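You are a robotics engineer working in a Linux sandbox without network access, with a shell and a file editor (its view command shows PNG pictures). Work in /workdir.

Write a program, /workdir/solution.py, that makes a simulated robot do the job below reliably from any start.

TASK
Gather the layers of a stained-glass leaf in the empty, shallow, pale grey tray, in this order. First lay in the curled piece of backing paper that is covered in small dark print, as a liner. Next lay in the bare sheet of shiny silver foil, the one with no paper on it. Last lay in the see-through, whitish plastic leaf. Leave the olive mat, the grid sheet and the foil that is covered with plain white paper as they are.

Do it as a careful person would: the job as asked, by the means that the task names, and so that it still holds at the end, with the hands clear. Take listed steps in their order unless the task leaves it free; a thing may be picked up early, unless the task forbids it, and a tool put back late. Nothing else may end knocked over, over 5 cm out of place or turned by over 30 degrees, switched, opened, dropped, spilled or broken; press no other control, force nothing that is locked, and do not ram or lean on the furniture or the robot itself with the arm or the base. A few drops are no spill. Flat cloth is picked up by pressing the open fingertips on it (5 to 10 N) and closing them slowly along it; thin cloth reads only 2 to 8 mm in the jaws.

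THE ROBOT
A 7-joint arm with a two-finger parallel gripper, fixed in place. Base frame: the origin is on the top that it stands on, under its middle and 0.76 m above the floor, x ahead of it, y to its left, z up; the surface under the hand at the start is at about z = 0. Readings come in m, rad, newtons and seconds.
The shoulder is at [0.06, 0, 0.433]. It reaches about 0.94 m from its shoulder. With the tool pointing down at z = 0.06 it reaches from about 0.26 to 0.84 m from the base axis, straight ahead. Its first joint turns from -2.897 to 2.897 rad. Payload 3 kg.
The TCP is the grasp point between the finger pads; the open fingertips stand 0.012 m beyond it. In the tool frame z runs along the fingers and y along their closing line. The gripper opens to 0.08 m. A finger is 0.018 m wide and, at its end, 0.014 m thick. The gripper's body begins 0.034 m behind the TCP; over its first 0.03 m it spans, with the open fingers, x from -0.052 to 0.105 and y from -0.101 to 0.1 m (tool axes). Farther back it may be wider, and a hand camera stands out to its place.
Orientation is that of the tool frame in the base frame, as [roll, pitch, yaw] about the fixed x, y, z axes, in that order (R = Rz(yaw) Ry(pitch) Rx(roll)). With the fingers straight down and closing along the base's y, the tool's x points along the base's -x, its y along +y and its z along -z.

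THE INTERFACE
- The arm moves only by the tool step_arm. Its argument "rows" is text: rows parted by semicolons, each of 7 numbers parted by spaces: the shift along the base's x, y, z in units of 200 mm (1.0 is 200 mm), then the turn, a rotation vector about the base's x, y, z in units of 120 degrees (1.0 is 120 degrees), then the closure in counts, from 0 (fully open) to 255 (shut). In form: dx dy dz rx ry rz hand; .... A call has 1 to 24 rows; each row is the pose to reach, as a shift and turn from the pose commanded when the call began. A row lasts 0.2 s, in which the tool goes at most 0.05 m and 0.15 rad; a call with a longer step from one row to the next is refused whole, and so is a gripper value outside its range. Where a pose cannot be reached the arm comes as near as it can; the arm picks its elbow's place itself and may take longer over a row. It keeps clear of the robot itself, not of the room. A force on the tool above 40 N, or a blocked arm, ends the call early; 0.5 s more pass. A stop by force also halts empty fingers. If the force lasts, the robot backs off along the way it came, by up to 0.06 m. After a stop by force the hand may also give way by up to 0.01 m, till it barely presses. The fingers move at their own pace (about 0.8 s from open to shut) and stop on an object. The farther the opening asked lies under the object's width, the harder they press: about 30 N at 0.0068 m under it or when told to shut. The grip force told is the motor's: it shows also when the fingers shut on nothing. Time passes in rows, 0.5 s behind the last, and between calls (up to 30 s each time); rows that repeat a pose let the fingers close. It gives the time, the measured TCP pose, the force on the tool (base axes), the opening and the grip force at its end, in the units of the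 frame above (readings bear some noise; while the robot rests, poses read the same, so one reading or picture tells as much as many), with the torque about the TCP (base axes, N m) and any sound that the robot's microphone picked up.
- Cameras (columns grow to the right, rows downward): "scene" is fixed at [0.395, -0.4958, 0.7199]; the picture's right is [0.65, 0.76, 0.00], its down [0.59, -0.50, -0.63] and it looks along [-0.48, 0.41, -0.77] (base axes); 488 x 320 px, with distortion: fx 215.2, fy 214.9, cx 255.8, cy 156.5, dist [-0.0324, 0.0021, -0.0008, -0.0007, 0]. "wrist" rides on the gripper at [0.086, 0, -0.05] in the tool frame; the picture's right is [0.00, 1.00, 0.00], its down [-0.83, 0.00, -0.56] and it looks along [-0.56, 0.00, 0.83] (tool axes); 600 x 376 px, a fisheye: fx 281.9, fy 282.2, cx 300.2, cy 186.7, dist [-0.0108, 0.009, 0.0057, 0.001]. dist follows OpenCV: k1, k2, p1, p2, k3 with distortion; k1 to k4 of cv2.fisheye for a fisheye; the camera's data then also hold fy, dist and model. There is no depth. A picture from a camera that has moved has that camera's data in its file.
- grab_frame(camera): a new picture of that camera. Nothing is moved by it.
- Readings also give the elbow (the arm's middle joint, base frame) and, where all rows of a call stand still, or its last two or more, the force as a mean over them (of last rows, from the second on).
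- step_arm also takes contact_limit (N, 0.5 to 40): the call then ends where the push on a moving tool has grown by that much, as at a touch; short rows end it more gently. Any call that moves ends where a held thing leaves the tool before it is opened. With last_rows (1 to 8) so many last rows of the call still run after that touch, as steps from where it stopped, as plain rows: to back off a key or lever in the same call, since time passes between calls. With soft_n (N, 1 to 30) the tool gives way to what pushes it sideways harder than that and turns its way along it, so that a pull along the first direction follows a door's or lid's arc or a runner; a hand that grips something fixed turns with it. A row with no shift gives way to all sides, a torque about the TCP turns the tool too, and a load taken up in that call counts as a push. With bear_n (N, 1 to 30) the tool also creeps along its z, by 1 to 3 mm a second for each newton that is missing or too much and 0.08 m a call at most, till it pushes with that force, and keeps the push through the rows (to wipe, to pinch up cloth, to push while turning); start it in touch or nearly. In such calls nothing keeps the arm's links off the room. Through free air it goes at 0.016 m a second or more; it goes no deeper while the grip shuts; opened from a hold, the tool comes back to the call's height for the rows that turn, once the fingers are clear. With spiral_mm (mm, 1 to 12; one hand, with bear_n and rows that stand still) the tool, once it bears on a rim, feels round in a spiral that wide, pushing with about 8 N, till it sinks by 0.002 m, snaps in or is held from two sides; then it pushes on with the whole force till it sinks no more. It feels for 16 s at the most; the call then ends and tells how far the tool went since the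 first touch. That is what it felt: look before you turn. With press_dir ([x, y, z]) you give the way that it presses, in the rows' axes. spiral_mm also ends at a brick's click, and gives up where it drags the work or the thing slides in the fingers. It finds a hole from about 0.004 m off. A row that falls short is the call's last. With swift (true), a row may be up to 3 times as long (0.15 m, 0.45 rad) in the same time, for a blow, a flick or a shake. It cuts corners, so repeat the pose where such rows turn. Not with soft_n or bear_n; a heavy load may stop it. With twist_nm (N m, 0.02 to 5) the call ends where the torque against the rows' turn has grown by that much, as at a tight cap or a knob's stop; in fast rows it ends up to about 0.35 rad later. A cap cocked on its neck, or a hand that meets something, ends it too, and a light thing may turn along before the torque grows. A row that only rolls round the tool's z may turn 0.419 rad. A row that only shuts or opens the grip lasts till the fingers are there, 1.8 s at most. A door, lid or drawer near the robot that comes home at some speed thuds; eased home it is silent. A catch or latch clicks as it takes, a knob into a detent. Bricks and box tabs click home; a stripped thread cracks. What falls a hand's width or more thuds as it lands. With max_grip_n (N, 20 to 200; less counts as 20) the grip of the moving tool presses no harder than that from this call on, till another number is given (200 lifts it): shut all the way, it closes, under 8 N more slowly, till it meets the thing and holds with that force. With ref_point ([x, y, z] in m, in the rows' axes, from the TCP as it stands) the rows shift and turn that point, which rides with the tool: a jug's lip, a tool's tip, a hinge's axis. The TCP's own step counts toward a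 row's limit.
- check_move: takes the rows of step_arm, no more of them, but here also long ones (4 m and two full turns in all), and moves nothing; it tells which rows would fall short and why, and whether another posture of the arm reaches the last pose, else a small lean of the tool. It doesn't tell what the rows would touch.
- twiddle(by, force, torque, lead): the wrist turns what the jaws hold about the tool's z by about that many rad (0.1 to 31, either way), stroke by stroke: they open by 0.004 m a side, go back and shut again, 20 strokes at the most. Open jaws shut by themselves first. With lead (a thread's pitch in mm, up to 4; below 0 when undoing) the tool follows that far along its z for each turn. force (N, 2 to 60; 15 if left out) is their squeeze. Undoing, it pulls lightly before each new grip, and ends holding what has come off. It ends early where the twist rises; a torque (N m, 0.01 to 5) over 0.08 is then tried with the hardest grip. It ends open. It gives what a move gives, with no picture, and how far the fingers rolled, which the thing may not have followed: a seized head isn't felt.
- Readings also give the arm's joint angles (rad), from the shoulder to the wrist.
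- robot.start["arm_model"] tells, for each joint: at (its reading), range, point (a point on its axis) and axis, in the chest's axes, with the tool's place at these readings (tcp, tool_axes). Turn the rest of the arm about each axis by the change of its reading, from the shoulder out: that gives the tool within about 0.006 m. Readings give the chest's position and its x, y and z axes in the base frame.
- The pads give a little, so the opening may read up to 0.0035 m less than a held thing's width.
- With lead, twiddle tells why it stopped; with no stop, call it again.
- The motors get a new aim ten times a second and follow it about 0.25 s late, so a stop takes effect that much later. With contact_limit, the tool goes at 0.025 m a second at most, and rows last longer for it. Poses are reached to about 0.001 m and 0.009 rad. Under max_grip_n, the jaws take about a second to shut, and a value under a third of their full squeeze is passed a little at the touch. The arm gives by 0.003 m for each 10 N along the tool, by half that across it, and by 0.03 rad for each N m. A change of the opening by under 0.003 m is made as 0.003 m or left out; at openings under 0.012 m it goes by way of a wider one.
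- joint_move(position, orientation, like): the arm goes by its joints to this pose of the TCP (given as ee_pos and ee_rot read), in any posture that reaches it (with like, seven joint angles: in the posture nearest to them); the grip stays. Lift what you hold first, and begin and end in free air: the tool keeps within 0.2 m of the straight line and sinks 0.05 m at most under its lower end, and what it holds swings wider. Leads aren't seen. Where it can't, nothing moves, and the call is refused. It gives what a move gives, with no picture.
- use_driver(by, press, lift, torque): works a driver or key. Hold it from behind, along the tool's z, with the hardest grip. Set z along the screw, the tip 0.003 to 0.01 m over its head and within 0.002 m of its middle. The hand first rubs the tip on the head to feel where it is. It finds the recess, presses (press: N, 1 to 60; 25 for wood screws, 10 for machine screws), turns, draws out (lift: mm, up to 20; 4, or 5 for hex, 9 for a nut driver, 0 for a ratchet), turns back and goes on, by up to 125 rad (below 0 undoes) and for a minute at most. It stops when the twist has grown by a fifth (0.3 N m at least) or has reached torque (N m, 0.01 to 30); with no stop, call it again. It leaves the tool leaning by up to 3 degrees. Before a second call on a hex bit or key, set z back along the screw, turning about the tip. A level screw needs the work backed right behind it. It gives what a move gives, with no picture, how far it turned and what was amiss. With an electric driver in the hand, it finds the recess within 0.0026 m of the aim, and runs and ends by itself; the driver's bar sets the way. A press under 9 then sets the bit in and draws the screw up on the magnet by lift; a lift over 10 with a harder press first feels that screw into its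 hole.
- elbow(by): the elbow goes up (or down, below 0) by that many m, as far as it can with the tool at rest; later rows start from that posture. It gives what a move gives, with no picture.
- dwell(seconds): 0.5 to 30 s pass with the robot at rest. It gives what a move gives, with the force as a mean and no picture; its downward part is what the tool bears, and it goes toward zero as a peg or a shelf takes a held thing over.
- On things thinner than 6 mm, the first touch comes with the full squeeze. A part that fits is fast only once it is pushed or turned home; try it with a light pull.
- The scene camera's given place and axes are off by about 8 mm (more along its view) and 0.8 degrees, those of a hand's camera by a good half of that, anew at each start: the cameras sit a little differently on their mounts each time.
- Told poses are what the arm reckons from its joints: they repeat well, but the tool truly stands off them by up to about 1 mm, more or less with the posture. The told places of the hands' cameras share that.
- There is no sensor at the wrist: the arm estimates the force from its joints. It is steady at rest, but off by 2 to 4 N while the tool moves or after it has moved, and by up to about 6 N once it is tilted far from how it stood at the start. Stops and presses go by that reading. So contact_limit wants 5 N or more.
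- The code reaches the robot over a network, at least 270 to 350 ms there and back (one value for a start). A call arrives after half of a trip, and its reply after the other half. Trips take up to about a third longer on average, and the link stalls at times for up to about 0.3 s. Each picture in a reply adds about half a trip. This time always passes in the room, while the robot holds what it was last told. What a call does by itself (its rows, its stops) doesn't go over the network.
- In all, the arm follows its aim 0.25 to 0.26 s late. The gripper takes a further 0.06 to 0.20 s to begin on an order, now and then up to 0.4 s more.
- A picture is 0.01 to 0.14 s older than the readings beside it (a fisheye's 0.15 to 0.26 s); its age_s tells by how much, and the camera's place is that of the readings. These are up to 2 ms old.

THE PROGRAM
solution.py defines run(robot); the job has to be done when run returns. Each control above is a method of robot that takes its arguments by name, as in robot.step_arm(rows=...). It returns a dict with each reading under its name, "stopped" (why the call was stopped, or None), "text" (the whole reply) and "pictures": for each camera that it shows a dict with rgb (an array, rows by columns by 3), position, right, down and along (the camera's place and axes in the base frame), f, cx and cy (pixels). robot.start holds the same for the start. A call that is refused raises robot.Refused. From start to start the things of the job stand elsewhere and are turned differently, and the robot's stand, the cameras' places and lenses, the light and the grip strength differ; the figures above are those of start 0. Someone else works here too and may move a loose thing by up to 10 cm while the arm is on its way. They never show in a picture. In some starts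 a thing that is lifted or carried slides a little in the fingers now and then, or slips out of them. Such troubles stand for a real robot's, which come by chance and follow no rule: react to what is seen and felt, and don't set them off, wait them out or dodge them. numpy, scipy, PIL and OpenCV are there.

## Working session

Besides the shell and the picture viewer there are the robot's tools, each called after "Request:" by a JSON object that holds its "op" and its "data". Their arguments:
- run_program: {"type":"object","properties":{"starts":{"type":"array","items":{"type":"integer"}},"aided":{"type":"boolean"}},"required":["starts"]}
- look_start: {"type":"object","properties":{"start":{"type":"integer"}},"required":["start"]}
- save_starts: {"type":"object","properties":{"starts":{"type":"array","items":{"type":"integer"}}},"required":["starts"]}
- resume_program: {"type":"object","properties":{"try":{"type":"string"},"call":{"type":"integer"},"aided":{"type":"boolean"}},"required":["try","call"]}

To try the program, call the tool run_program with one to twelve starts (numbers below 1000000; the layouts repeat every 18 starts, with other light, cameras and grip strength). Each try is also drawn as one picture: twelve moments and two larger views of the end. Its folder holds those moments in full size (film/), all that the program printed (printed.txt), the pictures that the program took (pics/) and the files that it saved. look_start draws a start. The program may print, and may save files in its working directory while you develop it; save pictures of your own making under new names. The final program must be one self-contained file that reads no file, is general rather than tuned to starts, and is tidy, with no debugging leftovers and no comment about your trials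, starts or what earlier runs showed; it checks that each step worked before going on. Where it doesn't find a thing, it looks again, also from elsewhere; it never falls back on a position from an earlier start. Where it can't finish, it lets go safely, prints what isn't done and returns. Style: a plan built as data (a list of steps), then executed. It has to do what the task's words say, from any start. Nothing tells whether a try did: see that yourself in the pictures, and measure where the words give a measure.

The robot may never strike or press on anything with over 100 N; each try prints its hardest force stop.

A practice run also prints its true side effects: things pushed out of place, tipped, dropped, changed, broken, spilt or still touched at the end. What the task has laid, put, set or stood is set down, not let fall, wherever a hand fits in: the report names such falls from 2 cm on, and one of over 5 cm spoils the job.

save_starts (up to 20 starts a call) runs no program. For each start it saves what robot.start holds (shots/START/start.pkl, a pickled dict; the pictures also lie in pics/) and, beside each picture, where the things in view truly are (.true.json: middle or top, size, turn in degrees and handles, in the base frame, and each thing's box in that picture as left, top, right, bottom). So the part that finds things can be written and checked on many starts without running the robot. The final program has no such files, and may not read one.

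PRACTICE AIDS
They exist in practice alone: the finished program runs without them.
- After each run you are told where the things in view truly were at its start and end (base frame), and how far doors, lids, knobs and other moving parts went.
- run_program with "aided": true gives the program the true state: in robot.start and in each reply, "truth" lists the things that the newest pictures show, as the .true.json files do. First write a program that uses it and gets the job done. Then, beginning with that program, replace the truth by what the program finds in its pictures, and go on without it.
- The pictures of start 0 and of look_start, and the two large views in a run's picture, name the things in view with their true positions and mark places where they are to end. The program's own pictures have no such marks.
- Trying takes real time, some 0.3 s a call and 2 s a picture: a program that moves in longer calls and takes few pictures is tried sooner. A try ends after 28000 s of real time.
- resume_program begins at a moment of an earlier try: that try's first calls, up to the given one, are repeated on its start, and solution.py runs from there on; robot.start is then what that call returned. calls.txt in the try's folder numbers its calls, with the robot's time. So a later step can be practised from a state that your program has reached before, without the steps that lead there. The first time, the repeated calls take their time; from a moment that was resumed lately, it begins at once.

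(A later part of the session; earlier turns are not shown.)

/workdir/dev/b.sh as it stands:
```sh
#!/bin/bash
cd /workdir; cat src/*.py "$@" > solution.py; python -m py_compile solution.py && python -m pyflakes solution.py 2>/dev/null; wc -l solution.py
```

```bash
cd /workdir && cat src/d_hand.py; sed -n 1,20p src/e_layers.py; cat dev/spy.py
```

```text
# ---------------------------------------------------------------- the arm and its camera

class Setback(Exception):
    """A step did not work."""


class Hand:
    """The gripper, moved to whole poses. `aim` is its commanded x, y, z, yaw and opening."""

    def __init__(self, robot):
        self.robot, self.reading, self.roll = robot, robot.start, 0.0
        self.aim = np.array([0.0, 0.0, 0.0, AHEAD, self.reading["gripper_width"]])
        self.adopt()

    def adopt(self):
        """Go on from the measured pose."""
        self.turn = Rotation.from_euler("xyz", self.reading["ee_rot"])
        yaw = self.turn.as_euler("ZXY", degrees=True)[0]
        self.aim[:4] = *self.reading["ee_pos"], nearest_turn(yaw, self.aim[3], 360)

    def pose(self):
        return Pose(self.aim[:2].copy(), self.aim[3])

    def height(self):
        return self.reading["ee_pos"][2]

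    def turn_for(self, yaw):
        return Rotation.from_euler("ZXY", [yaw, self.roll, 180], degrees=True)

    def rows(self, aims):
        lines = []
        for *place, yaw, opening in aims:
            shift = (place - self.aim[:3]) / 0.2
            turn = (self.turn_for(yaw) * self.turn.inv()).as_rotvec(degrees=True) / 120
            counts = round(255 * np.clip(1 - opening / OPEN, 0, 1))
            lines.append(" ".join(f"{value:.5f}" for value in (*shift, *turn)) + f" {counts}")
        return "; ".join(lines)

    def reaches(self, way):
        aims = [[*xy, z, yaw, self.aim[4]] for xy, z, yaw in way]
        return "would fall short" not in self.robot.check_move(rows=self.rows(aims))

    def send(self, aims, options):
        self.reading = self.robot.step_arm(rows=self.rows(aims), **options)
        jaws_moved = aims[-1][4] != self.aim[4]
        self.aim, self.turn = aims[-1].copy(), self.turn_for(aims[-1][3])
        done = not self.reading["stopped"] and "out of reach" not in self.reading["text"]
        if not done or "bear_n" in options:
            self.adopt()
        if not done and jaws_moved:
            self.aim[4] = self.reading["gripper_width"]
        return done

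    def move(self, xy=(None, None), z=None, yaw=None, opening=None, step=0.04, rows=1, **options):
        """Go straight there, in at least so many rows. Tells whether the arm got through."""
        goal = np.array([now if new is None else new for now, new in zip(self.aim, (*xy, z, yaw, opening))])
        way = goal - self.aim
        count = int(np.ceil(max(rows, np.linalg.norm(way[:3]) / step, abs(way[3]) / 6.5)))
        aims = np.linspace(self.aim, goal, count + 1)[1:]
        return all(self.send(aims[first:first + 24], options) for first in range(0, count, 24))

    def go(self, *goal, **options):
        """A move that has to get through."""
        if not self.move(*goal, **options):
            raise Setback(self.reading["stopped"] or "the place is out of reach")

    def swing(self, xy, z, yaw, like):
        """Go there by the joints, into the posture nearest to the given one."""
        orientation = self.turn_for(yaw).as_euler("xyz").tolist()
        self.reading = self.robot.joint_move(position=[*xy, z], orientation=orientation, like=like)
        self.adopt()
        if self.reading["stopped"]:
            raise Setback(self.reading["stopped"])

    def persist(self, *goal, **options):
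        """A small move on the table, taken up again where the jolt of a fingertip or a sheet stops it."""
        if not any(self.move(*goal, **options) for _ in range(3)):
            self.go(*goal, **options)

    def lower(self, z):
        """Go straight down, gently enough to stop on whatever may be in the way. A late touch is eased off."""
        if self.move(z=z, step=0.005, contact_limit=10):
            return
        if self.height() > z + 0.004:
            raise Setback(self.reading["stopped"] or "the place is out of reach")
        self.go(z=self.height() + 0.001)

    def press(self, give):
        """Set the fingertips slowly on what lies just under them. Tells whether the arm gives by that much."""
        for _ in range(6):
            if abs(self.height() - give - self.aim[2]) < 0.0005:
                return True
            if not self.move(z=self.height() - give, step=0.0007):
                break
        return False

    def stroke(self, give, xy, opening, rows, ease=0.0):
        """Slide the fingertips pressed on a sheet, easing the press by a share on the way.

        Where a jolt stops the arm short of the goal, it goes on with a lighter press.
        """
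        for lighter in give * 0.8 ** np.arange(5):
            done = self.press(lighter) and self.move(xy, self.aim[2] + lighter * ease, opening=opening, rows=rows)
            if done or max(np.linalg.norm(self.aim[:2] - xy), abs(self.aim[4] - opening)) < 0.003:
                self.aim[4] = opening
                return
        raise Setback("the fingertips do not slide")

    def lift_off(self):
        """Leave the table slowly, and go on from the pose that is measured in free air."""
        self.persist(z=self.height() + 0.013, step=0.004)
        self.adopt()
        self.roll = 0.0

    def rise(self, z):
        """Go straight up to at least that height."""
        if self.height() < 0.04:
            self.lift_off()
        self.roll = 0.0
        self.move(z=max(self.aim[2], z), step=0.02)


class Bench:
    """What the robot knows of the table, and how it looks for things there."""

    def __init__(self, robot):
        self.robot, self.hand = robot, Hand(robot)
        self.mount, self.views = np.zeros(6), []
        self.tray = None

    def look(self, *pose):
        """Take a picture at rest, from that pose or as near to it as the arm reaches."""
        if pose and not self.hand.move(*pose) and self.hand.reading["stopped"]:
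            raise Setback(self.hand.reading["stopped"])
        self.hand.move()
        return View(self.robot.grab_frame(camera="wrist")["pictures"]["wrist"], self.mount)

    def look_at(self, centre, z, yaw=AHEAD):
        outward = centre - 0.01 * unit(yaw) - SHOULDER
        distance = np.linalg.norm(outward)
        return self.look(SHOULDER + outward * np.clip(distance, *REACH) / distance, z, yaw)

    def straighten(self):
        """With its elbow swung aside, the arm loses reach and its forearm needs more room."""
        if abs(self.hand.reading["joint angles"][2]) > 0.6:
            self.hand.rise(SURVEY_HEIGHT)
            for pose in next(filter(self.hand.reaches, ([HOME], ROUND_THE_MAST)), [HOME]):
                self.hand.move(*pose)
            with suppress(self.robot.Refused):
                self.hand.swing(*HOME, UPRIGHT)

    def survey(self):
        """Look over the table, and learn from the overlaps how the camera truly sits."""
        self.hand.go(z=SURVEY_HEIGHT, opening=OPEN)
        self.views, self.mount[:] = [], 0.0
        for xy, yaw in LOOKOUTS:
            self.views.append(self.look(xy, SURVEY_HEIGHT, yaw))
            middle = np.mean([view.middle() for view in self.views], axis=0)
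            if len(self.views) >= 4 and fit_mount(self.views, self.mount, middle) >= 50:
                return
        raise Setback("the views of the table do not agree")

    def sightings(self, find):
        """Where a thing may be: by the survey, and then by new looks from every lookout."""
        def search(view):
            return find(view, view.middle(), 0.35)

        yield max(map(search, self.views), key=lambda pose: pose.rating)
        for xy, yaw in LOOKOUTS:
            yield search(self.look(xy, SURVEY_HEIGHT, yaw))

    def locate(self, find, heights, last=None):
        """Find a thing and make sure of it from the given heights. Gives its pose and the last view."""
        yaws = itertools.cycle((AHEAD, AHEAD - 45, AHEAD, AHEAD + 45))
        for pose in itertools.chain([last] if last else [], self.sightings(find)):
            if pose.rating < 1:
                continue
            yaw = next(yaws)
            for z in heights:
                view = self.look_at(pose.centre, z, yaw)
                pose = find(view, pose.centre, 0.12)
                if pose.rating < 1:
                    self.hand.go(z=heights[0])
                    break
            else:
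                return pose, view
        raise Setback("it is nowhere to be seen")

    def sight_tray(self):
        tray = next((pose for pose in self.sightings(find_tray) if pose.rating >= 1.3), None)
        if not tray:
            raise Setback("it is nowhere to be seen")
        self.note_tray(tray)

    def locate_tray(self, z=TRAY_VIEW_HEIGHT):
        """Look down into the tray. Gives that view."""
        tray, view = self.locate(find_tray, [z], self.tray)
        self.note_tray(tray)
        return view

    def note_tray(self, tray):
        angle = nearest_turn(tray.angle, self.tray.angle if self.tray else AHEAD, 90)
        self.tray = Pose(tray.centre, angle, tray.rating)

    def tray_stays(self, view):
        """Whether a view shows the tray where it stood, and about as well there as anywhere else."""
        there, anywhere = fit_tray(view, self.tray, 0.006), find_tray(view, self.tray.centre, 0.12)
        return there.rating > max(0.4, anywhere.rating - 0.12)

    def tray_holds(self, pose, size):
        """Whether all of a rectangle lies within the tray."""
        corners = [pose.at(x * size[0], y * size[1]) for x, y in itertools.product((-0.5, 0.5), repeat=2)]
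        return bool(self.tray.covers(np.array(corners), TRAY_INSIDE).all())

    def recover(self):
        return self.straighten

    def give_up(self):
        """Looking leaves nothing in the hand."""


# ---------------------------------------------------------------- the layers

class Layer:
    """A sheet on its way into the tray.

    `pose` is where it was last seen. `grip` is the hand's pose where it took the sheet, for as long
    as the sheet may be in the jaws, and `goal` the hand's pose for laying it in. `spot` is where it
    came to lie, in the tray's axes.
    """

    way_out = np.zeros(2)

    def __init__(self, bench, below=None):
        self.bench, self.hand, self.below = bench, bench.hand, below
        self.pose = self.view = self.grip = self.goal = self.tray = self.spot = None
        self.doubted = False

    def locate(self):
        self.bench.straighten()
        self.pose, self.view = self.bench.locate(self.find, self.look_heights, self.pose)


# ================= development wrapper (never part of the final file)
import pickle as _pk, sys as _sys
_log = open('log.txt', 'w'); _q = open('q.txt', 'w')
_first = {}
def _say(*x): print(*x, file=_log, flush=True)
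class _Spy:
    def __init__(s, r): s.r, s.start, s.Refused, s.truth, s.n, s.last, s.tag, s.calls = r, r.start, r.Refused, {}, 0, r.start, '', 0; s.note(r.start)
    def note(s, rep):
        for t in rep.get('truth') or []:
            s.truth[t['name']] = t
            if t['name'] in ('pen pot', 'bead jar', 'lid', 'glue bottle', 'alcohol spray bottle', 'bone folder', 'marker tray', 'crinkled foil piece', 'silicone mat'):
                f = _first.setdefault(t['name'], [np.array(t['centre']), 0])
                d = np.linalg.norm(t['centre']-f[0])
                if abs(d-f[1]) > 0.0015: f[1] = d; _say('  MOVED', t['name'], round(d*1e3), 'call', s.calls, s.tag)
    def st(s, key):
        ts = [t for n, t in s.truth.items() if key in n]
        if not ts: return ''
        t = ts[0]
        if key == 'marker tray': return f"tray{[round(v*1e3) for v in t['centre'][:2]]} {t['yaw']}"
        return f"{key[:5]} c{[round(v*1e3) for v in t['centre']]} top{round(t.get('top_z',0)*1e3)} o{t.get('lies_open')} ".replace(', ', ',')+str([[round(v*1e3) for v in c] for c in t.get('own_corners', [])]).replace(' ', '')
    def key(s): return 'printed' if 'paper' in s.tag else 'flat foil' if 'foil' in s.tag else 'acetate' if 'leaf' in s.tag else 'marker tray'
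    def check_move(s, **kw):
        s.calls += 1; rep = s.r.check_move(**kw); _say('  check', rep['text'][:200]); return rep
    def joint_move(s, **kw):
        s.calls += 1; r = s.last = s.r.joint_move(**kw); s.note(r); _say('  joint_move', r['stopped'], r['ee_pos'], r['joint angles']); return r
    def step_arm(s, **kw):
        s.calls += 1; r = s.last = s.r.step_arm(**kw); s.note(r)
        print(s.calls, s.tag, [round(v*1e3) for v in r['ee_pos']], round(Rotation.from_euler('xyz', r['ee_rot']).as_euler('ZXY', degrees=True)[0]), np.round(r['joint angles'],2).tolist(), np.round(r['elbow'],2).tolist(), file=_q, flush=True)
        R = Rotation.from_euler('xyz', r['ee_rot']); y = R.as_euler('ZXY', degrees=True)
        if r['ee_pos'][2] < 0.08 or r['stopped'] or 'out of reach' in r['text']:
            _say(f"  #{s.calls} t{r['clock']:.0f} p{[round(v*1e3,1) for v in r['ee_pos']]} y{y[0]:.0f} r{y[1]:+.1f} F{r['wrist_force']} w{r['gripper_width']*1e3:.1f} g{r['gripper_force']}".replace(', ', ','), *[k for k in kw if k != 'rows'], 'SHORT' if 'out of reach' in r['text'] else '', ('STOP '+r['stopped'][:110]) if r['stopped'] else '', s.st(s.key()) if r['ee_pos'][2] < 0.08 else '')
        return r
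    def grab_frame(s, **kw):
        s.calls += 1; rep = s.r.grab_frame(**kw); s.note(rep); s.n += 1
        pic = rep['pictures'][kw['camera']]; name = f"x{s.n:02d}_{s.tag}"
        cv2.imwrite(name+'.png', pic['rgb'][..., ::-1])
        _pk.dump({'pic': pic, 'truth': rep.get('truth'), 'ee_pos': s.last['ee_pos'], 'ee_rot': s.last['ee_rot'], 'mount': s.bench.mount.copy()}, open(name+'.pkl', 'wb'))
        _say(f"  #{s.calls} pic {name} p{[round(v*1e3) for v in s.last['ee_pos']]} w{s.last['gripper_width']*1e3:.1f}")
        return rep
def _watch(name, spy, key):
    f = globals()[name]
    def g(*a):
        p = f(*a); _say(f"    {name} {np.round(p.centre*1e3).astype(int).tolist()} a{p.angle:.0f} r{p.rating:.2f} |", spy.st(key)); return p
    globals()[name] = g; return g
_run, _build = run, build_plan
def variant(robot, n): return int(round(abs(robot.start['ee_pos'][0])*1e4+abs(robot.start['ee_pos'][1])*1e4+robot.start['pictures']['wrist']['f']*1e3)) % n
def tweak(robot, spy): pass
def run(robot):
    global build_plan
    spy = _Spy(robot)
    Paper.find = staticmethod(_watch('find_paper', spy, 'printed')); Foil.find = staticmethod(_watch('find_foil', spy, 'flat foil'))
    for n, k in (('find_leaf', 'acetate'), ('fit_tray', 'marker tray'), ('find_foil_in_tray', 'flat foil'), ('find_leaf_in_tray', 'acetate')): _watch(n, spy, k)
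    def build(bench):
        spy.bench = bench; out = []
        for st in _build(bench):
            class A:
                def __init__(s, st): s.st = st
                def __eq__(s, o): return s.st.action == o
                def __call__(s):
                    w = s.st.words; spy.tag = w.split()[0]+'_'+next((k for k in ('paper', 'foil', 'leaf') if k in w), 'tray'); _say('==', w)
                    try: s.st.action()
                    except Exception as e: _say('!! SETBACK', repr(e)[:200]); raise
            out.append(Step(st.words, st.owner, A(st)))
        return out
    build_plan = build
    tweak(robot, spy)
    _run(spy)
    _say('END', *[spy.st(k) for k in ('marker tray', 'printed', 'flat foil', 'acetate')])
```

```bash
cd /workdir && dev/b.sh dev/spy.py
```

```text
1086 solution.py
```

Request:
{"op": "run_program", "data": {"starts": [307,202,305], "aided": true}}

```text
start 307: the program ran to its end; ended at 240 s after 132 calls; force stops 0; side effects: none; picture: runs/059_start307/film.png
truly, at the start (base frame, m): printed backing paper middle [0.298, 0.115, 0.004], its own corners [[0.289, 0.068, 0.01], [0.357, 0.069, 0.001], [0.356, 0.163, 0.0], [0.287, 0.162, 0.01]], 77% lying open; marker tray middle [0.2, 0.505, 0.011], turned 94.0 degrees; flat foil piece middle [0.58, 0.05, 0.0], its own corners [[0.514, -0.005, 0.0], [0.653, 0.005, 0.0], [0.646, 0.105, 0.0], [0.507, 0.095, 0.0]], 100% lying open; uncolored acetate leaf middle [0.135, 0.352, 0.0], its own corners [[0.101, 0.343, 0.0], [0.145, 0.317, 0.0], [0.164, 0.36, 0.0], [0.127, 0.386, 0.0]], 100% lying open; fine tip cap middle [0.47, 0.288, 0.007], turned -176.0 degrees; marker middle [0.449, 0.26, 0.007], turned 9.0 degrees; marker middle [0.475, 0.211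, 0.007], turned -176.0 degrees; brush tip cap middle [0.457, 0.215, 0.007], turned 9.0 degrees; marker middle [0.413, 0.258, 0.008], turned 176.0 degrees; fine tip cap middle [0.437, 0.336, 0.007], turned 9.0 degrees; fine tip cap middle [0.419, 0.335, 0.007], turned 176.0 degrees; fine tip cap middle [0.397, 0.3, 0.008], turned 28.0 degrees; brush tip cap middle [0.41, 0.213, 0.008], turned 176.0 degrees; marker middle [0.384, 0.224, 0.008], turned 5.0 degrees; brush tip cap middle [0.478, 0.166, 0.007], turned -176.0 degrees; alcohol spray bottle trigger middle [0.469, 0.54, 0.18], turned to -0.0 degrees (shut 0.0, open 20.0)
truly, at the end (base frame, m): printed backing paper middle [0.218, 0.493, 0.007], its own corners [[0.268, 0.469, 0.005], [0.257, 0.558, 0.004], [0.163, 0.546, 0.004], [0.176, 0.478, 0.004]], 77% lying open; marker tray middle [0.23, 0.511, 0.011], turned 93.0 degrees; flat foil piece middle [0.224, 0.532, 0.008], its own corners [[0.164, 0.475, 0.01], [0.298, 0.493, 0.016], [0.284, 0.591, 0.012], [0.151, 0.572, 0.007]], 100% lying open; uncolored acetate leaf middle [0.228, 0.534, 0.012], its own corners [[0.195, 0.532, 0.005], [0.232, 0.499, 0.013], [0.253, 0.536, 0.005], [0.226, 0.568, 0.015]], 100% lying open; lid middle [0.39, 0.54, 0.066], turned 0.0 degrees; bead jar middle [0.39, 0.54, 0.034], turned 0.0 degrees; pen pot middle [0.05, 0.535, 0.049], turned 0.0 degrees; bone folder middle [0.263, 0.34, 0.003], turned 8.0 degrees; alcohol spray bottle trigger middle [0.469, 0.54, 0.18], turned to -0.0 degrees (shut 0.0, open 20.0); alcohol spray bottle middle [0.5, 0.54, 0.112], turned 0.0 degrees; fine tip cap middle [0.419, 0.335, 0.007], turned 176.0 degrees; glue bottle middle [-0.05, 0.55, 0.088], turned 0.0 degrees; fine tip cap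 middle [0.397, 0.3, 0.008], turned 83.0 degrees; fine tip cap middle [0.437, 0.336, 0.007], turned 9.0 degrees; marker middle [0.413, 0.258, 0.008], turned 176.0 degrees; marker middle [0.384, 0.224, 0.008], turned 87.0 degrees
truly, parts that move: alcohol spray bottle trigger turns from 0 (shut) to 20 (open) degrees: -0 at the start, -0 to -0 on the way, -0 at the end
Could not lay the paper in: the tray does not show where it stood
The paper, the foil and the leaf lie in the tray.

start 202: the program ran to its end; ended at 230 s after 134 calls; force stops 0; side effects: none; picture: runs/059_start202/film.png
truly, at the start (base frame, m): printed backing paper middle [0.248, 0.165, 0.004], its own corners [[0.239, 0.118, 0.01], [0.307, 0.119, 0.001], [0.306, 0.213, 0.0], [0.237, 0.212, 0.01]], 77% lying open; marker tray middle [0.195, 0.565, 0.011], turned 175.0 degrees; flat foil piece middle [0.53, 0.1, 0.0], its own corners [[0.464, 0.045, 0.0], [0.603, 0.055, 0.0], [0.596, 0.155, 0.0], [0.457, 0.145, 0.0]], 100% lying open; uncolored acetate leaf middle [0.085, 0.402, 0.0], its own corners [[0.051, 0.393, 0.0], [0.095, 0.367, 0.0], [0.114, 0.41, 0.0], [0.077, 0.436, 0.0]], 100% lying open; alcohol spray bottle trigger middle [0.419, 0.59, 0.18], turned to -0.0 degrees (shut 0.0, open 20.0); lid middle [0.34, 0.59, 0.066], turned 0.0 degrees; bone folder middle [0.213, 0.39, 0.003], turned 8.0 degrees; fine tip cap middle [0.347, 0.35, 0.008], turned 28.0 degrees; fine tip cap middle [0.369, 0.385, 0.007], turned 176.0 degrees; fine tip cap middle [0.387, 0.386, 0.007], turned 9.0 degrees; marker middle [0.363, 0.308, 0.008], turned 176.0 degrees; marker middle [0.334, 0.274, 0.008], turned 5.0 degrees; bead jar middle [0.34, 0.59, 0.034], turned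 0.0 degrees; marker middle [0.399, 0.31, 0.007], turned 9.0 degrees; alcohol spray bottle middle [0.45, 0.59, 0.112], turned 0.0 degrees; fine tip cap middle [0.42, 0.338, 0.007], turned -176.0 degrees
truly, at the end (base frame, m): printed backing paper middle [0.188, 0.55, 0.007], its own corners [[0.23, 0.513, 0.005], [0.242, 0.604, 0.004], [0.149, 0.616, 0.004], [0.144, 0.547, 0.004]], 77% lying open; marker tray middle [0.195, 0.565, 0.011], turned 175.0 degrees; flat foil piece middle [0.189, 0.593, 0.011], its own corners [[0.124, 0.551, 0.014], [0.25, 0.56, 0.034], [0.223, 0.646, 0.007], [0.142, 0.645, 0.011]], 82% lying open; uncolored acetate leaf middle [0.191, 0.593, 0.011], its own corners [[0.158, 0.585, 0.009], [0.199, 0.558, 0.01], [0.22, 0.6, 0.011], [0.184, 0.627, 0.014]], 100% lying open; lid middle [0.34, 0.59, 0.066], turned 0.0 degrees; bead jar middle [0.34, 0.59, 0.034], turned 0.0 degrees; alcohol spray bottle trigger middle [0.419, 0.59, 0.18], turned to -0.0 degrees (shut 0.0, open 20.0); bone folder middle [0.213, 0.39, 0.003], turned 8.0 degrees; pen pot middle [0.0, 0.585, 0.049], turned 0.0 degrees; alcohol spray bottle middle [0.45, 0.59, 0.112], turned 0.0 degrees; fine tip cap middle [0.369, 0.385, 0.007], turned 176.0 degrees; fine tip cap middle [0.347, 0.35, 0.008], turned 59.0 degrees; fine tip cap middle [0.387, 0.386, 0.007], turned 9.0 degrees; glue bottle middle [-0.1, 0.6, 0.088], turned 0.0 degrees; marker middle [0.363, 0.308, 0.008], turned 176.0 degrees; marker middle [0.334, 0.274, 0.008], turned 16.0 degrees
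truly, parts that move: alcohol spray bottle trigger turns from 0 (shut) to 20 (open) degrees: -0 at the start, -0 to -0 on the way, -0 at the end
The paper, the foil and the leaf lie in the tray.

start 305: the program ran to its end; ended at 214 s after 121 calls; force stops 0; side effects: none; picture: runs/059_start305/film.png
truly, at the start (base frame, m): printed backing paper middle [0.298, 0.115, 0.004], its own corners [[0.289, 0.068, 0.01], [0.357, 0.069, 0.001], [0.356, 0.163, 0.0], [0.287, 0.162, 0.01]], 77% lying open; marker tray middle [0.243, 0.524, 0.011], turned -89.0 degrees; flat foil piece middle [0.58, 0.05, 0.0], its own corners [[0.514, -0.005, 0.0], [0.653, 0.005, 0.0], [0.646, 0.105, 0.0], [0.507, 0.095, 0.0]], 100% lying open; uncolored acetate leaf middle [0.135, 0.352, 0.0], its own corners [[0.101, 0.343, 0.0], [0.145, 0.317, 0.0], [0.164, 0.36, 0.0], [0.127, 0.386, 0.0]], 100% lying open; glue bottle middle [-0.05, 0.55, 0.088], turned 0.0 degrees; glue stick middle [-0.12, 0.56, 0.049], turned 0.0 degrees; pencil middle [-0.07, 0.35, 0.004], turned 80.0 degrees; pen pot middle [0.05, 0.535, 0.049], turned 0.0 degrees; embossing folder cover middle [-0.3, 0.372, 0.049], turned to -0.0 degrees (shut 0.0, open 99.0); tape dispenser middle [-0.27, 0.545, 0.036], turned 0.0 degrees; press bed middle [-0.3, 0.375, 0.04], slid to 0.0 (shut 0.0, open 0.23); eraser middle [-0.12, 0.235, 0.006], turned 15.0 degrees; embossing press middle [-0.415, 0.375, 0.059], turned 0.0 degrees; press crank middle [-0.415, 0.249, 0.103], turned to 0.0 degrees (shut 0.0, open 360.0); cream card middle [-0.105, 0.09, 0.0], its own corners [[-0.05, 0.018, 0.0], [-0.055, 0.166, 0.0], [-0.16, 0.162, 0.0], [-0.155, 0.014, 0.0]], 100% lying open; bone folder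 middle [0.263, 0.34, 0.003], turned 8.0 degrees
truly, at the end (base frame, m): printed backing paper middle [0.241, 0.506, 0.007], its own corners [[0.289, 0.478, 0.005], [0.286, 0.568, 0.004], [0.192, 0.565, 0.004], [0.198, 0.496, 0.004]], 77% lying open; marker tray middle [0.243, 0.524, 0.011], turned -89.0 degrees; flat foil piece middle [0.239, 0.545, 0.009], its own corners [[0.177, 0.494, 0.025], [0.308, 0.496, 0.01], [0.306, 0.596, 0.006], [0.169, 0.592, 0.014]], 100% lying open; uncolored acetate leaf middle [0.251, 0.549, 0.011], its own corners [[0.218, 0.552, 0.005], [0.25, 0.514, 0.012], [0.277, 0.548, 0.005], [0.255, 0.584, 0.013]], 100% lying open; lid middle [0.39, 0.54, 0.066], turned 0.0 degrees; bead jar middle [0.39, 0.54, 0.034], turned 0.0 degrees; alcohol spray bottle trigger middle [0.469, 0.54, 0.18], turned to -0.0 degrees (shut 0.0, open 20.0); pen pot middle [0.05, 0.535, 0.049], turned 0.0 degrees; bone folder middle [0.263, 0.34, 0.003], turned 8.0 degrees; alcohol spray bottle middle [0.5, 0.54, 0.112], turned 0.0 degrees; fine tip cap middle [0.419, 0.335, 0.007], turned 176.0 degrees; fine tip cap middle [0.397, 0.3, 0.008], turned 168.0 degrees; fine tip cap middle [0.437, 0.336, 0.007], turned 9.0 degrees; glue bottle middle [-0.05, 0.55, 0.088], turned 0.0 degrees; marker middle [0.413, 0.258, 0.008], turned 176.0 degrees; marker middle [0.384, 0.224, 0.008], turned -115.0 degrees
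truly, parts that move: embossing folder cover turns from 0 (shut) to 99 (open) degrees: -0 at the start, -0 to -0 on the way, -0 at the end; press bed slides from 0 (shut) to 230 (open) mm: 0 at the start, 0 to 0 on the way, 0 at the end; press crank turns from 0 (shut) to 360 (open) degrees: 0 at the start, 0 to 0 on the way, 0 at the end; alcohol spray bottle trigger turns from 0 (shut) to 20 (open) degrees: -0 at the start, -0 to -0 on the way, -0 at the end; heat tool switch turns from -12 (shut) to 12 (open) degrees: -12 at the start, -12 to -12 on the way, -12 at the end
The paper, the foil and the leaf lie in the tray.
```

```bash
cd /workdir && for s in 307 202 305; do echo "#### $s"; grep -E "MOVED|SETBACK|STOP" runs/059_start$s/log.txt; done; sed -n '/== pick up the foil/,/== find the plastic/p' runs/059_start202/log.txt | cut -c1-260
```

```text
#### 307
  MOVED marker tray 31 call 33 lay_paper
!! SETBACK Setback('the tray does not show where it stood')
  #111 t211 p[155.2,357.6,15.0] y105 r+1.1 F[-1.2,-0.2,2.8] w16.7 g2.9  STOP stopped in row 6: the held thing left the tool; the commanded pose is now the measured one aceta c[154,357,10] top23 o0.72 [[128,350,0],[168,328,13],[161,360,5],[150,389,14]]
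#### 202
  MOVED crinkled foil piece 2 call 25 bring_paper
#### 305
  #100 t185 p[157.5,357.2,14.8] y105 r+1.2 F[0.7,-1.5,2.5] w16.1 g3.0  STOP stopped in row 6: the held thing left the tool; the commanded pose is now the measured one aceta c[156,357,11] top24 o0.69 [[130,351,0],[170,328,12],[163,360,5],[152,389,15]]
== pick up the foil
  #73 t137 p[530.4,98.9,60.8] y94 r-0.1 F[-1.1,0.1,-0.1] w66.3 g0.1   flat  c[530,100,0] top0 o1.0 [[464,45,0],[603,55,0],[596,155,0],[457,145,0]]
  #74 t140 p[530.3,99.0,15.3] y94 r-0.1 F[-0.3,-0.2,1.3] w66.3 g0.1 contact_limit   flat  c[530,100,0] top0 o1.0 [[464,45,0],[603,55,0],[596,155,0],[457,145,0]]
  #75 t141 p[530.6,99.0,13.3] y94 r-0.1 F[0.0,-0.6,0.1] w66.3 g0.1   flat  c[530,100,0] top0 o1.0 [[464,45,0],[603,55,0],[596,155,0],[457,145,0]]
  #76 t143 p[530.8,98.9,13.2] y94 r+0.1 F[-1.7,-0.4,5.6] w66.3 g0.3   flat  c[530,100,0] top0 o1.0 [[464,45,0],[603,55,0],[596,155,0],[457,145,0]]
  #77 t148 p[531.0,98.1,13.3] y94 r+0.0 F[-1.2,-0.5,5.7] w1.8 g22.4   flat  c[529,102,7] top24 o0.62 [[493,48,13],[576,79,24],[536,161,0],[483,139,9]]
  #78 t150 p[530.6,98.7,27.0] y94 r+0.0 F[-0.9,0.3,-0.7] w1.8 g22.3   flat  c[529,103,15] top35 o0.68 [[491,48,7],[584,78,20],[535,161,10],[482,140,5]]
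  #81 pic x15_pick_foil p[530, 99, 100] w1.8
    find_foil [418, 221] a3 r0.00 | flat  c[528,103,87] top108 o0.66 [[491,49,79],[583,79,92],[534,162,82],[482,141,75]]
== carry the foil to the tray
  #84 pic x16_carry_foil p[195, 551, 99] w1.8
    fit_tray [196, 562] a175 r1.55 | tray[195, 565] 175.0
    fit_tray [196, 562] a175 r1.54 | tray[195, 565] 175.0
== lay the foil in
  #86 t163 p[195.0,584.2,49.4] y85 r+0.0 F[-0.3,-0.4,0.5] w1.8 g22.7 contact_limit   flat  c[194,589,37] top57 o0.64 [[147,542,34],[245,557,41],[208,646,32],[155,633,20]]
  #87 t164 p[194.9,584.2,49.6] y85 r+0.0 F[-0.3,-0.3,0.5] w1.8 g22.2   flat  c[194,589,37] top57 o0.64 [[147,543,33],[245,557,41],[208,646,32],[155,633,21]]
  #88 pic x17_lay_foil p[195, 584, 50] w1.8
    fit_tray [195, 560] a176 r0.90 | tray[195, 565] 175.0
    fit_tray [195, 560] a176 r0.90 | tray[195, 565] 175.0
  #89 t167 p[194.9,584.2,49.6] y85 r+0.0 F[-0.4,-0.4,0.5] w1.8 g22.3   flat  c[194,589,37] top57 o0.64 [[147,543,33],[245,557,41],[208,646,32],[155,633,21]]
  #90 t169 p[195.3,584.5,19.5] y85 r+0.0 F[-2.3,-0.1,0.8] w1.8 g22.7 contact_limit   flat  c[194,590,11] top27 o0.64 [[150,542,18],[244,557,17],[209,647,4],[153,634,10]]
  #91 t170 p[195.0,584.5,17.4] y85 r+0.0 F[-1.8,0.1,2.7] w1.8 g22.2   flat  c[193,590,11] top28 o0.62 [[148,542,14],[237,560,28],[209,647,4],[153,634,14]]
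  #92 t172 p[194.9,584.3,17.5] y85 r+0.0 F[-1.8,0.1,1.8] w11.5 g0.1   flat  c[194,589,10] top27 o0.71 [[143,543,14],[247,557,20],[214,646,4],[150,634,15]]
== smooth the foil out
  #93 t174 p[195.6,585.5,17.3] y85 r+0.0 F[-2.4,-2.3,9.6] w11.5 g0.1 bear_n   flat  c[194,591,10] top26 o0.69 [[144,544,15],[247,558,20],[214,647,4],[150,635,14]]
  #94 t176 p[196.1,585.7,17.3] y85 r-0.0 F[-1.2,-2.3,10.4] w29.3 g0.1 bear_n   flat  c[193,591,11] top24 o0.8 [[135,546,14],[257,560,21],[223,646,13],[142,635,16]]
  #95 t178 p[196.0,585.7,17.4] y85 r-0.0 F[0.5,1.5,8.9] w49.5 g0.1 bear_n   flat  c[191,592,12] top27 o0.78 [[130,545,17],[259,562,25],[225,642,18],[138,636,18]]
== see the foil lie in the tray
  #96 t180 p[195.5,584.2,25.9] y85 r+0.0 F[-1.7,0.0,0.4] w50.5 g0.1   flat  c[190,590,11] top32 o0.87 [[127,545,12],[254,560,32],[223,644,10],[138,637,15]]
  #97 t181 p[195.4,584.0,70.1] y85 r-0.0 F[-1.4,0.6,-0.1] w50.5 g0.0   flat  c[190,590,11] top32 o0.87 [[127,545,12],[254,560,32],[223,644,10],[138,637,15]]
  #101 pic x18_see_foil p[196, 551, 170] w80.0
    fit_tray [196, 562] a175 r2.09 | tray[195, 565] 175.0
    find_foil_in_tray [188, 591] a175 r2.64 | flat  c[190,590,11] top32 o0.87 [[127,545,12],[254,560,32],[223,644,10],[138,637,15]]
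== find the plastic leaf
```

View /workdir/runs/059_start202/film.png

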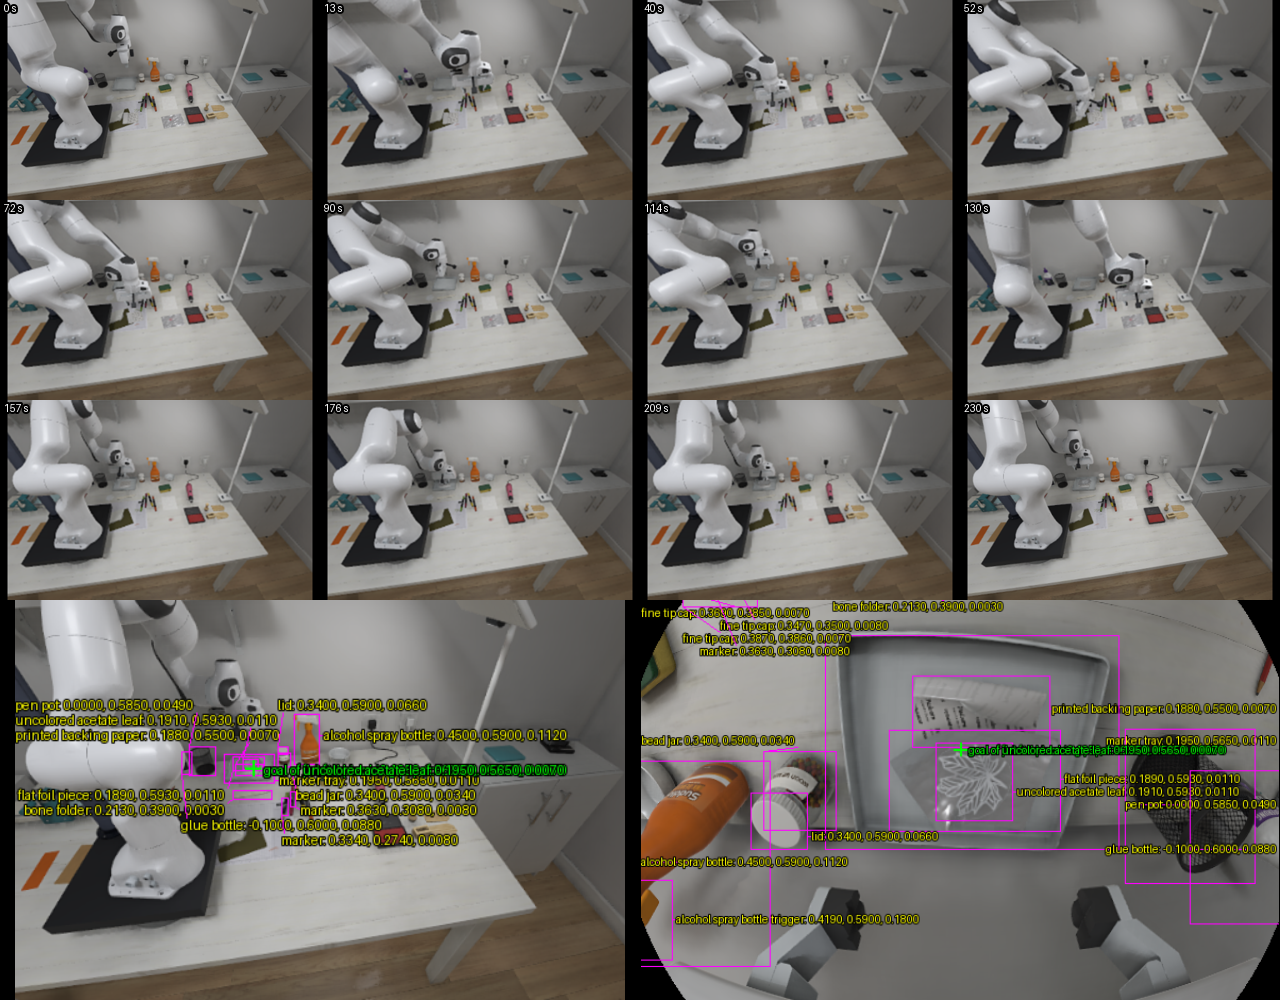

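```bash
cd /workdir && ls runs | sed 's/_start.*//' | uniq -c | tr '\n' ' '; ls runs/054_start300; ls dev; for d in runs/*/; do if [ -f $d/log.txt ]; then l=$(grep -E "^END" $d/log.txt | grep -oE "flat  c\[[^]]*\] top[0-9]+ o[0-9.]+"); [ -n "$l" ] && echo "$(basename $d) $l"; fi; done
```

```text
      1 002       1 003       1 004       6 005       6 006       6 007      12 008       6 009       8 010       1 011       1 012       2 013       3 014       6 015       8 016       9 017       7 018       9 019       1 020       1 021       8 022       1 023       6 024       1 025       6 028       1 029       1 030       3 031       1 032       6 033       1 034       1 035       1 036       1 037       1 038       4 044       4 045       8 046       1 047       6 048       5 049       5 050       1 051       4 052       4 053       9 054       1 055       3 056       2 057       3 058       3 059 calls.txt
film
film.png
pics
printed.txt
solution.py
aided_e12_solution.py
b.sh
chain.py
common.py
e1.py
e10.py
e11.py
e12.py
e2.py
e3.py
e4.py
e5.py
e6.py
e7.py
e8.py
e9.py
fk.py
geo.py
lib.py
mk.sh
mont.py
probe1.py
probe2.py
probe3.py
probe4.py
probe5.py
spy.py
tw1.py
tw2.py
tw3.py
tw4.py
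tw5.py
tw6.py
x_leaf.py
x_leaf2.py
x_leaf3.py
x_smooth.py
x_touch.py
xsum.py
xv1.py
xv2.py
xv3.py
017_start0 flat  c[207,533,11] top30 o0.95
017_start1 flat  c[200,528,7] top15 o1.0
017_start2 flat  c[213,585,7] top14 o1.0
017_start3 flat  c[205,551,7] top14 o1.0
017_start4 flat  c[184,564,12] top31 o0.9
017_start5 flat  c[221,551,9] top21 o1.0
017_start6 flat  c[225,536,7] top14 o1.0
017_start7 flat  c[200,562,8] top15 o1.0
017_start8 flat  c[201,550,11] top33 o0.96
018_start1 flat  c[580,50,0] top0 o1.0
018_start10 flat  c[580,100,0] top0 o1.0
018_start13 flat  c[580,50,0] top0 o1.0
018_start2 flat  c[213,585,18] top47 o0.58
018_start3 flat  c[580,100,0] top0 o1.0
018_start5 flat  c[580,100,0] top0 o1.0
018_start9 flat  c[301,527,20] top58 o0.48
028_start200 flat  c[206,582,9] top25 o1.0
028_start213 flat  c[210,582,9] top24 o1.0
028_start233 flat  c[250,544,13] top33 o1.0
031_start200 flat  c[580,100,0] top0 o1.0
031_start233 flat  c[580,50,0] top0 o1.0
031_start235 flat  c[580,50,0] top0 o1.0
033_start202 flat  c[175,590,10] top33 o1.0
033_start212 flat  c[232,529,10] top28 o1.0
033_start214 flat  c[178,521,11] top31 o1.0
033_start215 flat  c[240,549,8] top16 o1.0
033_start228 flat  c[580,100,0] top0 o1.0
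033_start237 flat  c[210,550,8] top19 o1.0
046_start114 flat  c[223,545,7] top20 o1.0
046_start215 flat  c[241,555,12] top29 o0.87
046_start235 flat  c[193,527,8] top21 o1.0
046_start237 flat  c[195,548,8] top24 o1.0
046_start439 flat  c[195,562,9] top31 o1.0
046_start465 flat  c[213,587,12] top39 o0.85
046_start478 flat  c[226,554,11] top34 o0.95
046_start491 flat  c[217,552,9] top32 o1.0
048_start202 flat  c[200,586,11] top27 o0.97
048_start212 flat  c[238,522,9] top20 o1.0
048_start213 flat  c[207,581,9] top23 o1.0
048_start215 flat  c[251,544,9] top22 o1.0
048_start235 flat  c[197,527,7] top14 o1.0
048_start465 flat  c[209,581,13] top45 o0.78
050_start114 flat  c[230,542,8] top21 o1.0
050_start215 flat  c[246,547,10] top26 o1.0
050_start235 flat  c[204,527,9] top33 o1.0
050_start237 flat  c[209,550,9] top25 o1.0
050_start478 flat  c[259,560,10] top27 o1.0
055_start304 flat  c[530,50,0] top0 o1.0
056_start202 flat  c[530,100,0] top0 o1.0
056_start304 flat  c[188,517,8] top21 o1.0
056_start308 flat  c[235,593,10] top27 o1.0
057_start202 flat  c[198,588,9] top24 o1.0
057_start304 flat  c[530,50,0] top0 o1.0
058_start202 flat  c[133,574,9] top26 o1.0
058_start304 flat  c[188,519,9] top25 o1.0
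058_start307 flat  c[188,529,12] top30 o0.83
059_start202 flat  c[189,593,11] top34 o0.82
059_start305 flat  c[239,545,9] top25 o1.0
059_start307 flat  c[224,532,8] top16 o1.0
```

```bash
cd /workdir && for f in dev/x_smooth.py dev/xv1.py dev/xv2.py dev/xv3.py dev/x_leaf3.py; do echo "### $f"; cat $f | cut -c1-220; done; ls *.md notes* 2>/dev/null
```

```text
### dev/x_smooth.py


def _foil(rep):
    for t in rep.get('truth') or []:
        if 'flat foil' in t['name']:
            return f"c{[round(v*1e3) for v in t['centre']]} top{round(t.get('top_z',0)*1e3)} o{t.get('lies_open')} "+str([[round(v*1e3) for v in c] for c in t.get('own_corners', [])]).replace(' ', '')
def run(robot):
    hand = Hand(robot)
    print('start', _foil(robot.start))
    for opening in (0.062, 0.076):
        hand.move(opening=opening, rows=4, bear_n=9)
        print(opening, hand.reading['stopped'], hand.reading['wrist_force'], _foil(hand.reading))
    hand.rise(0.07)
    print('up', _foil(hand.reading))
    hand.go(hand.pose().at(-0.03, 0), 0.14)
    robot.grab_frame(camera='wrist')
### dev/xv1.py
N_TRIALS = 27
K = dict(w0=0.054, w1=0.024)
VARIANTS = dict(
  pos=dict(**K),
  bear=dict(bear=9, **K),
  bear9=dict(bear=9, roll=0.9, **K),
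  roll9=dict(roll=0.9, **K),
  p4=dict(pitch=4, **K),
  pm4=dict(pitch=-4, **K),
  p10=dict(pitch=10, **K),
  direct=dict(direct=True, **K),
  direct9=dict(direct=True, roll=0.9, give=0.004, **K),
)
### dev/xv2.py
N_TRIALS = 18; FIRST = 6
VARIANTS = dict(
  cur=dict(),
  slow=dict(slow=True),
  lift18=dict(slow=True, w2=0.018),
  w18=dict(w1=0.018, rows=6),
  pos18=dict(w1=0.018, give=0.004, rows=6),
  sym18=dict(sym=True, w0=0.046, w1=0.018, slow=True),
)
### dev/xv3.py
N_TRIALS = 32; N_PART = 16; FIRST = 2
VARIANTS = dict(
  F=dict(roll=0.9, give=0.004, ease=0.6),
  G=dict(roll=1.0, give=0.0035, ease=0.7),
)
### dev/x_leaf3.py

# ===== experiment: repeated leaf pinches (aided)
class _R:
    on = False
    def __init__(s, r): s.r, s.start, s.Refused, s.T, s.tr = r, r.start, r.Refused, {}, []; s.note(r.start)
    def note(s, rep):
        for t in rep.get('truth') or []: s.T[t['name']] = t
        return rep
    def step_arm(s, **k):
        r = s.note(s.r.step_arm(**k))
        if s.on or r['stopped']: s.tr.append(f"{r['ee_pos'][2]*1e3:.1f}/{r['wrist_force'][2]:.0f}/w{r['gripper_width']*1e3:.0f}/o{s.leaf()['lies_open']}" + ('' if not r['stopped'] else '!' if 'force' in r['stopped'] else
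        return r
    def grab_frame(s, **k): return s.note(s.r.grab_frame(**k))
    def check_move(s, **k): return s.r.check_move(**k)
    def joint_move(s, **k): return s.note(s.r.joint_move(**k))
    def leaf(s): return s.T['uncolored acetate leaf']
def pinch(hand, leaf, roll, give, ease, part=False):
    hand.roll = roll
    hand.go(leaf.at(0.0075, 0), 0.03, leaf.angle + 90, 0.054); hand.move(z=0.015, step=0.005)
    hand.robot.on = True
    if part:
        hand.stroke(give, leaf.at(0.0075 + 0.015/4, 0), 0.045, 2, ease/4)
        top = hand.robot.leaf()['top_z']; hand.robot.on = False
        hand.move(z=0.0145, step=0.003); hand.move(leaf.at(0.0075, 0), 0.022, opening=0.054, rows=3); hand.adopt()
        return top
    hand.stroke(give, leaf.at(0.0225, 0), 0.018, 6, ease)
    hand.lift_off(); hand.robot.on = False
def run(robot):
    R = _R(robot); b = Bench(R); h = b.hand; b.straighten()
    rng = np.random.default_rng(int(abs(robot.start['ee_pos'][0])*1e4))
    out = open('trials.txt', 'w')
    b.look((0.2, 0.40), 0.27, 90)
    spot = np.array(R.leaf()['centre'][:2]); h.go(spot, 0.05, 90); spot = spot + [-0.008, -0.018]
    names = list(VARIANTS); k0 = rng.integers(FIRST)
    for n in range(N_TRIALS):
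        try:
            c = np.array(R.leaf()['centre'][:2]); top0 = R.leaf()['top_z']
            if np.linalg.norm(c - spot) > 0.05: break
            name = names[(n + k0) % len(names)]; side = rng.uniform(12, 35)
            R.tr = []
            leaf = Pose(c + rng.normal(0, 0.001, 2), side)
            if n < N_PART:
                top = pinch(h, leaf, part=True, **VARIANTS[name]); tr = ' '.join(R.tr)
                print('p_'+name, 'ok  ' if top > top0 + 0.003 else 'FAIL', f"side{side:.0f} stops{tr.count('!')} pre{top0*1e3:.0f} top{top*1e3:.0f}", tr, file=out, flush=True); continue
            pinch(h, leaf, **VARIANTS[name]); tr = ' '.join(R.tr)
            h.persist(z=0.065, step=0.02); t = R.leaf(); ok = t['centre'][2] > 0.025
            if ok: h.go(spot + [0.06, 0.06]); h.go(spot); t = R.leaf(); ok = t['centre'][2] > 0.025
            print(name, 'ok  ' if ok else 'FAIL', f"side{side:.0f} stops{tr.count('!')} pre{top0*1e3:.0f} z{t['centre'][2]*1e3:.0f} top{t['top_z']*1e3:.0f} o{t['lies_open']} w{h.reading['gripper_width']*1e3:.1f}", tr, fi
            if ok:
                w = h.aim[4]; h.go(spot - 0.012*unit(side), 0.031, step=0.01); h.persist(h.pose().at(0.0, -0.01), 0.018, step=0.003); h.persist(h.pose().at(0.0, -(0.052-w)/2), opening=0.052, rows=8); h.persist(z=0.045, s
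        except (Setback, robot.Refused) as e:
            print('ERR', e, file=out, flush=True); R.on = False; h.rise(0.04)
```

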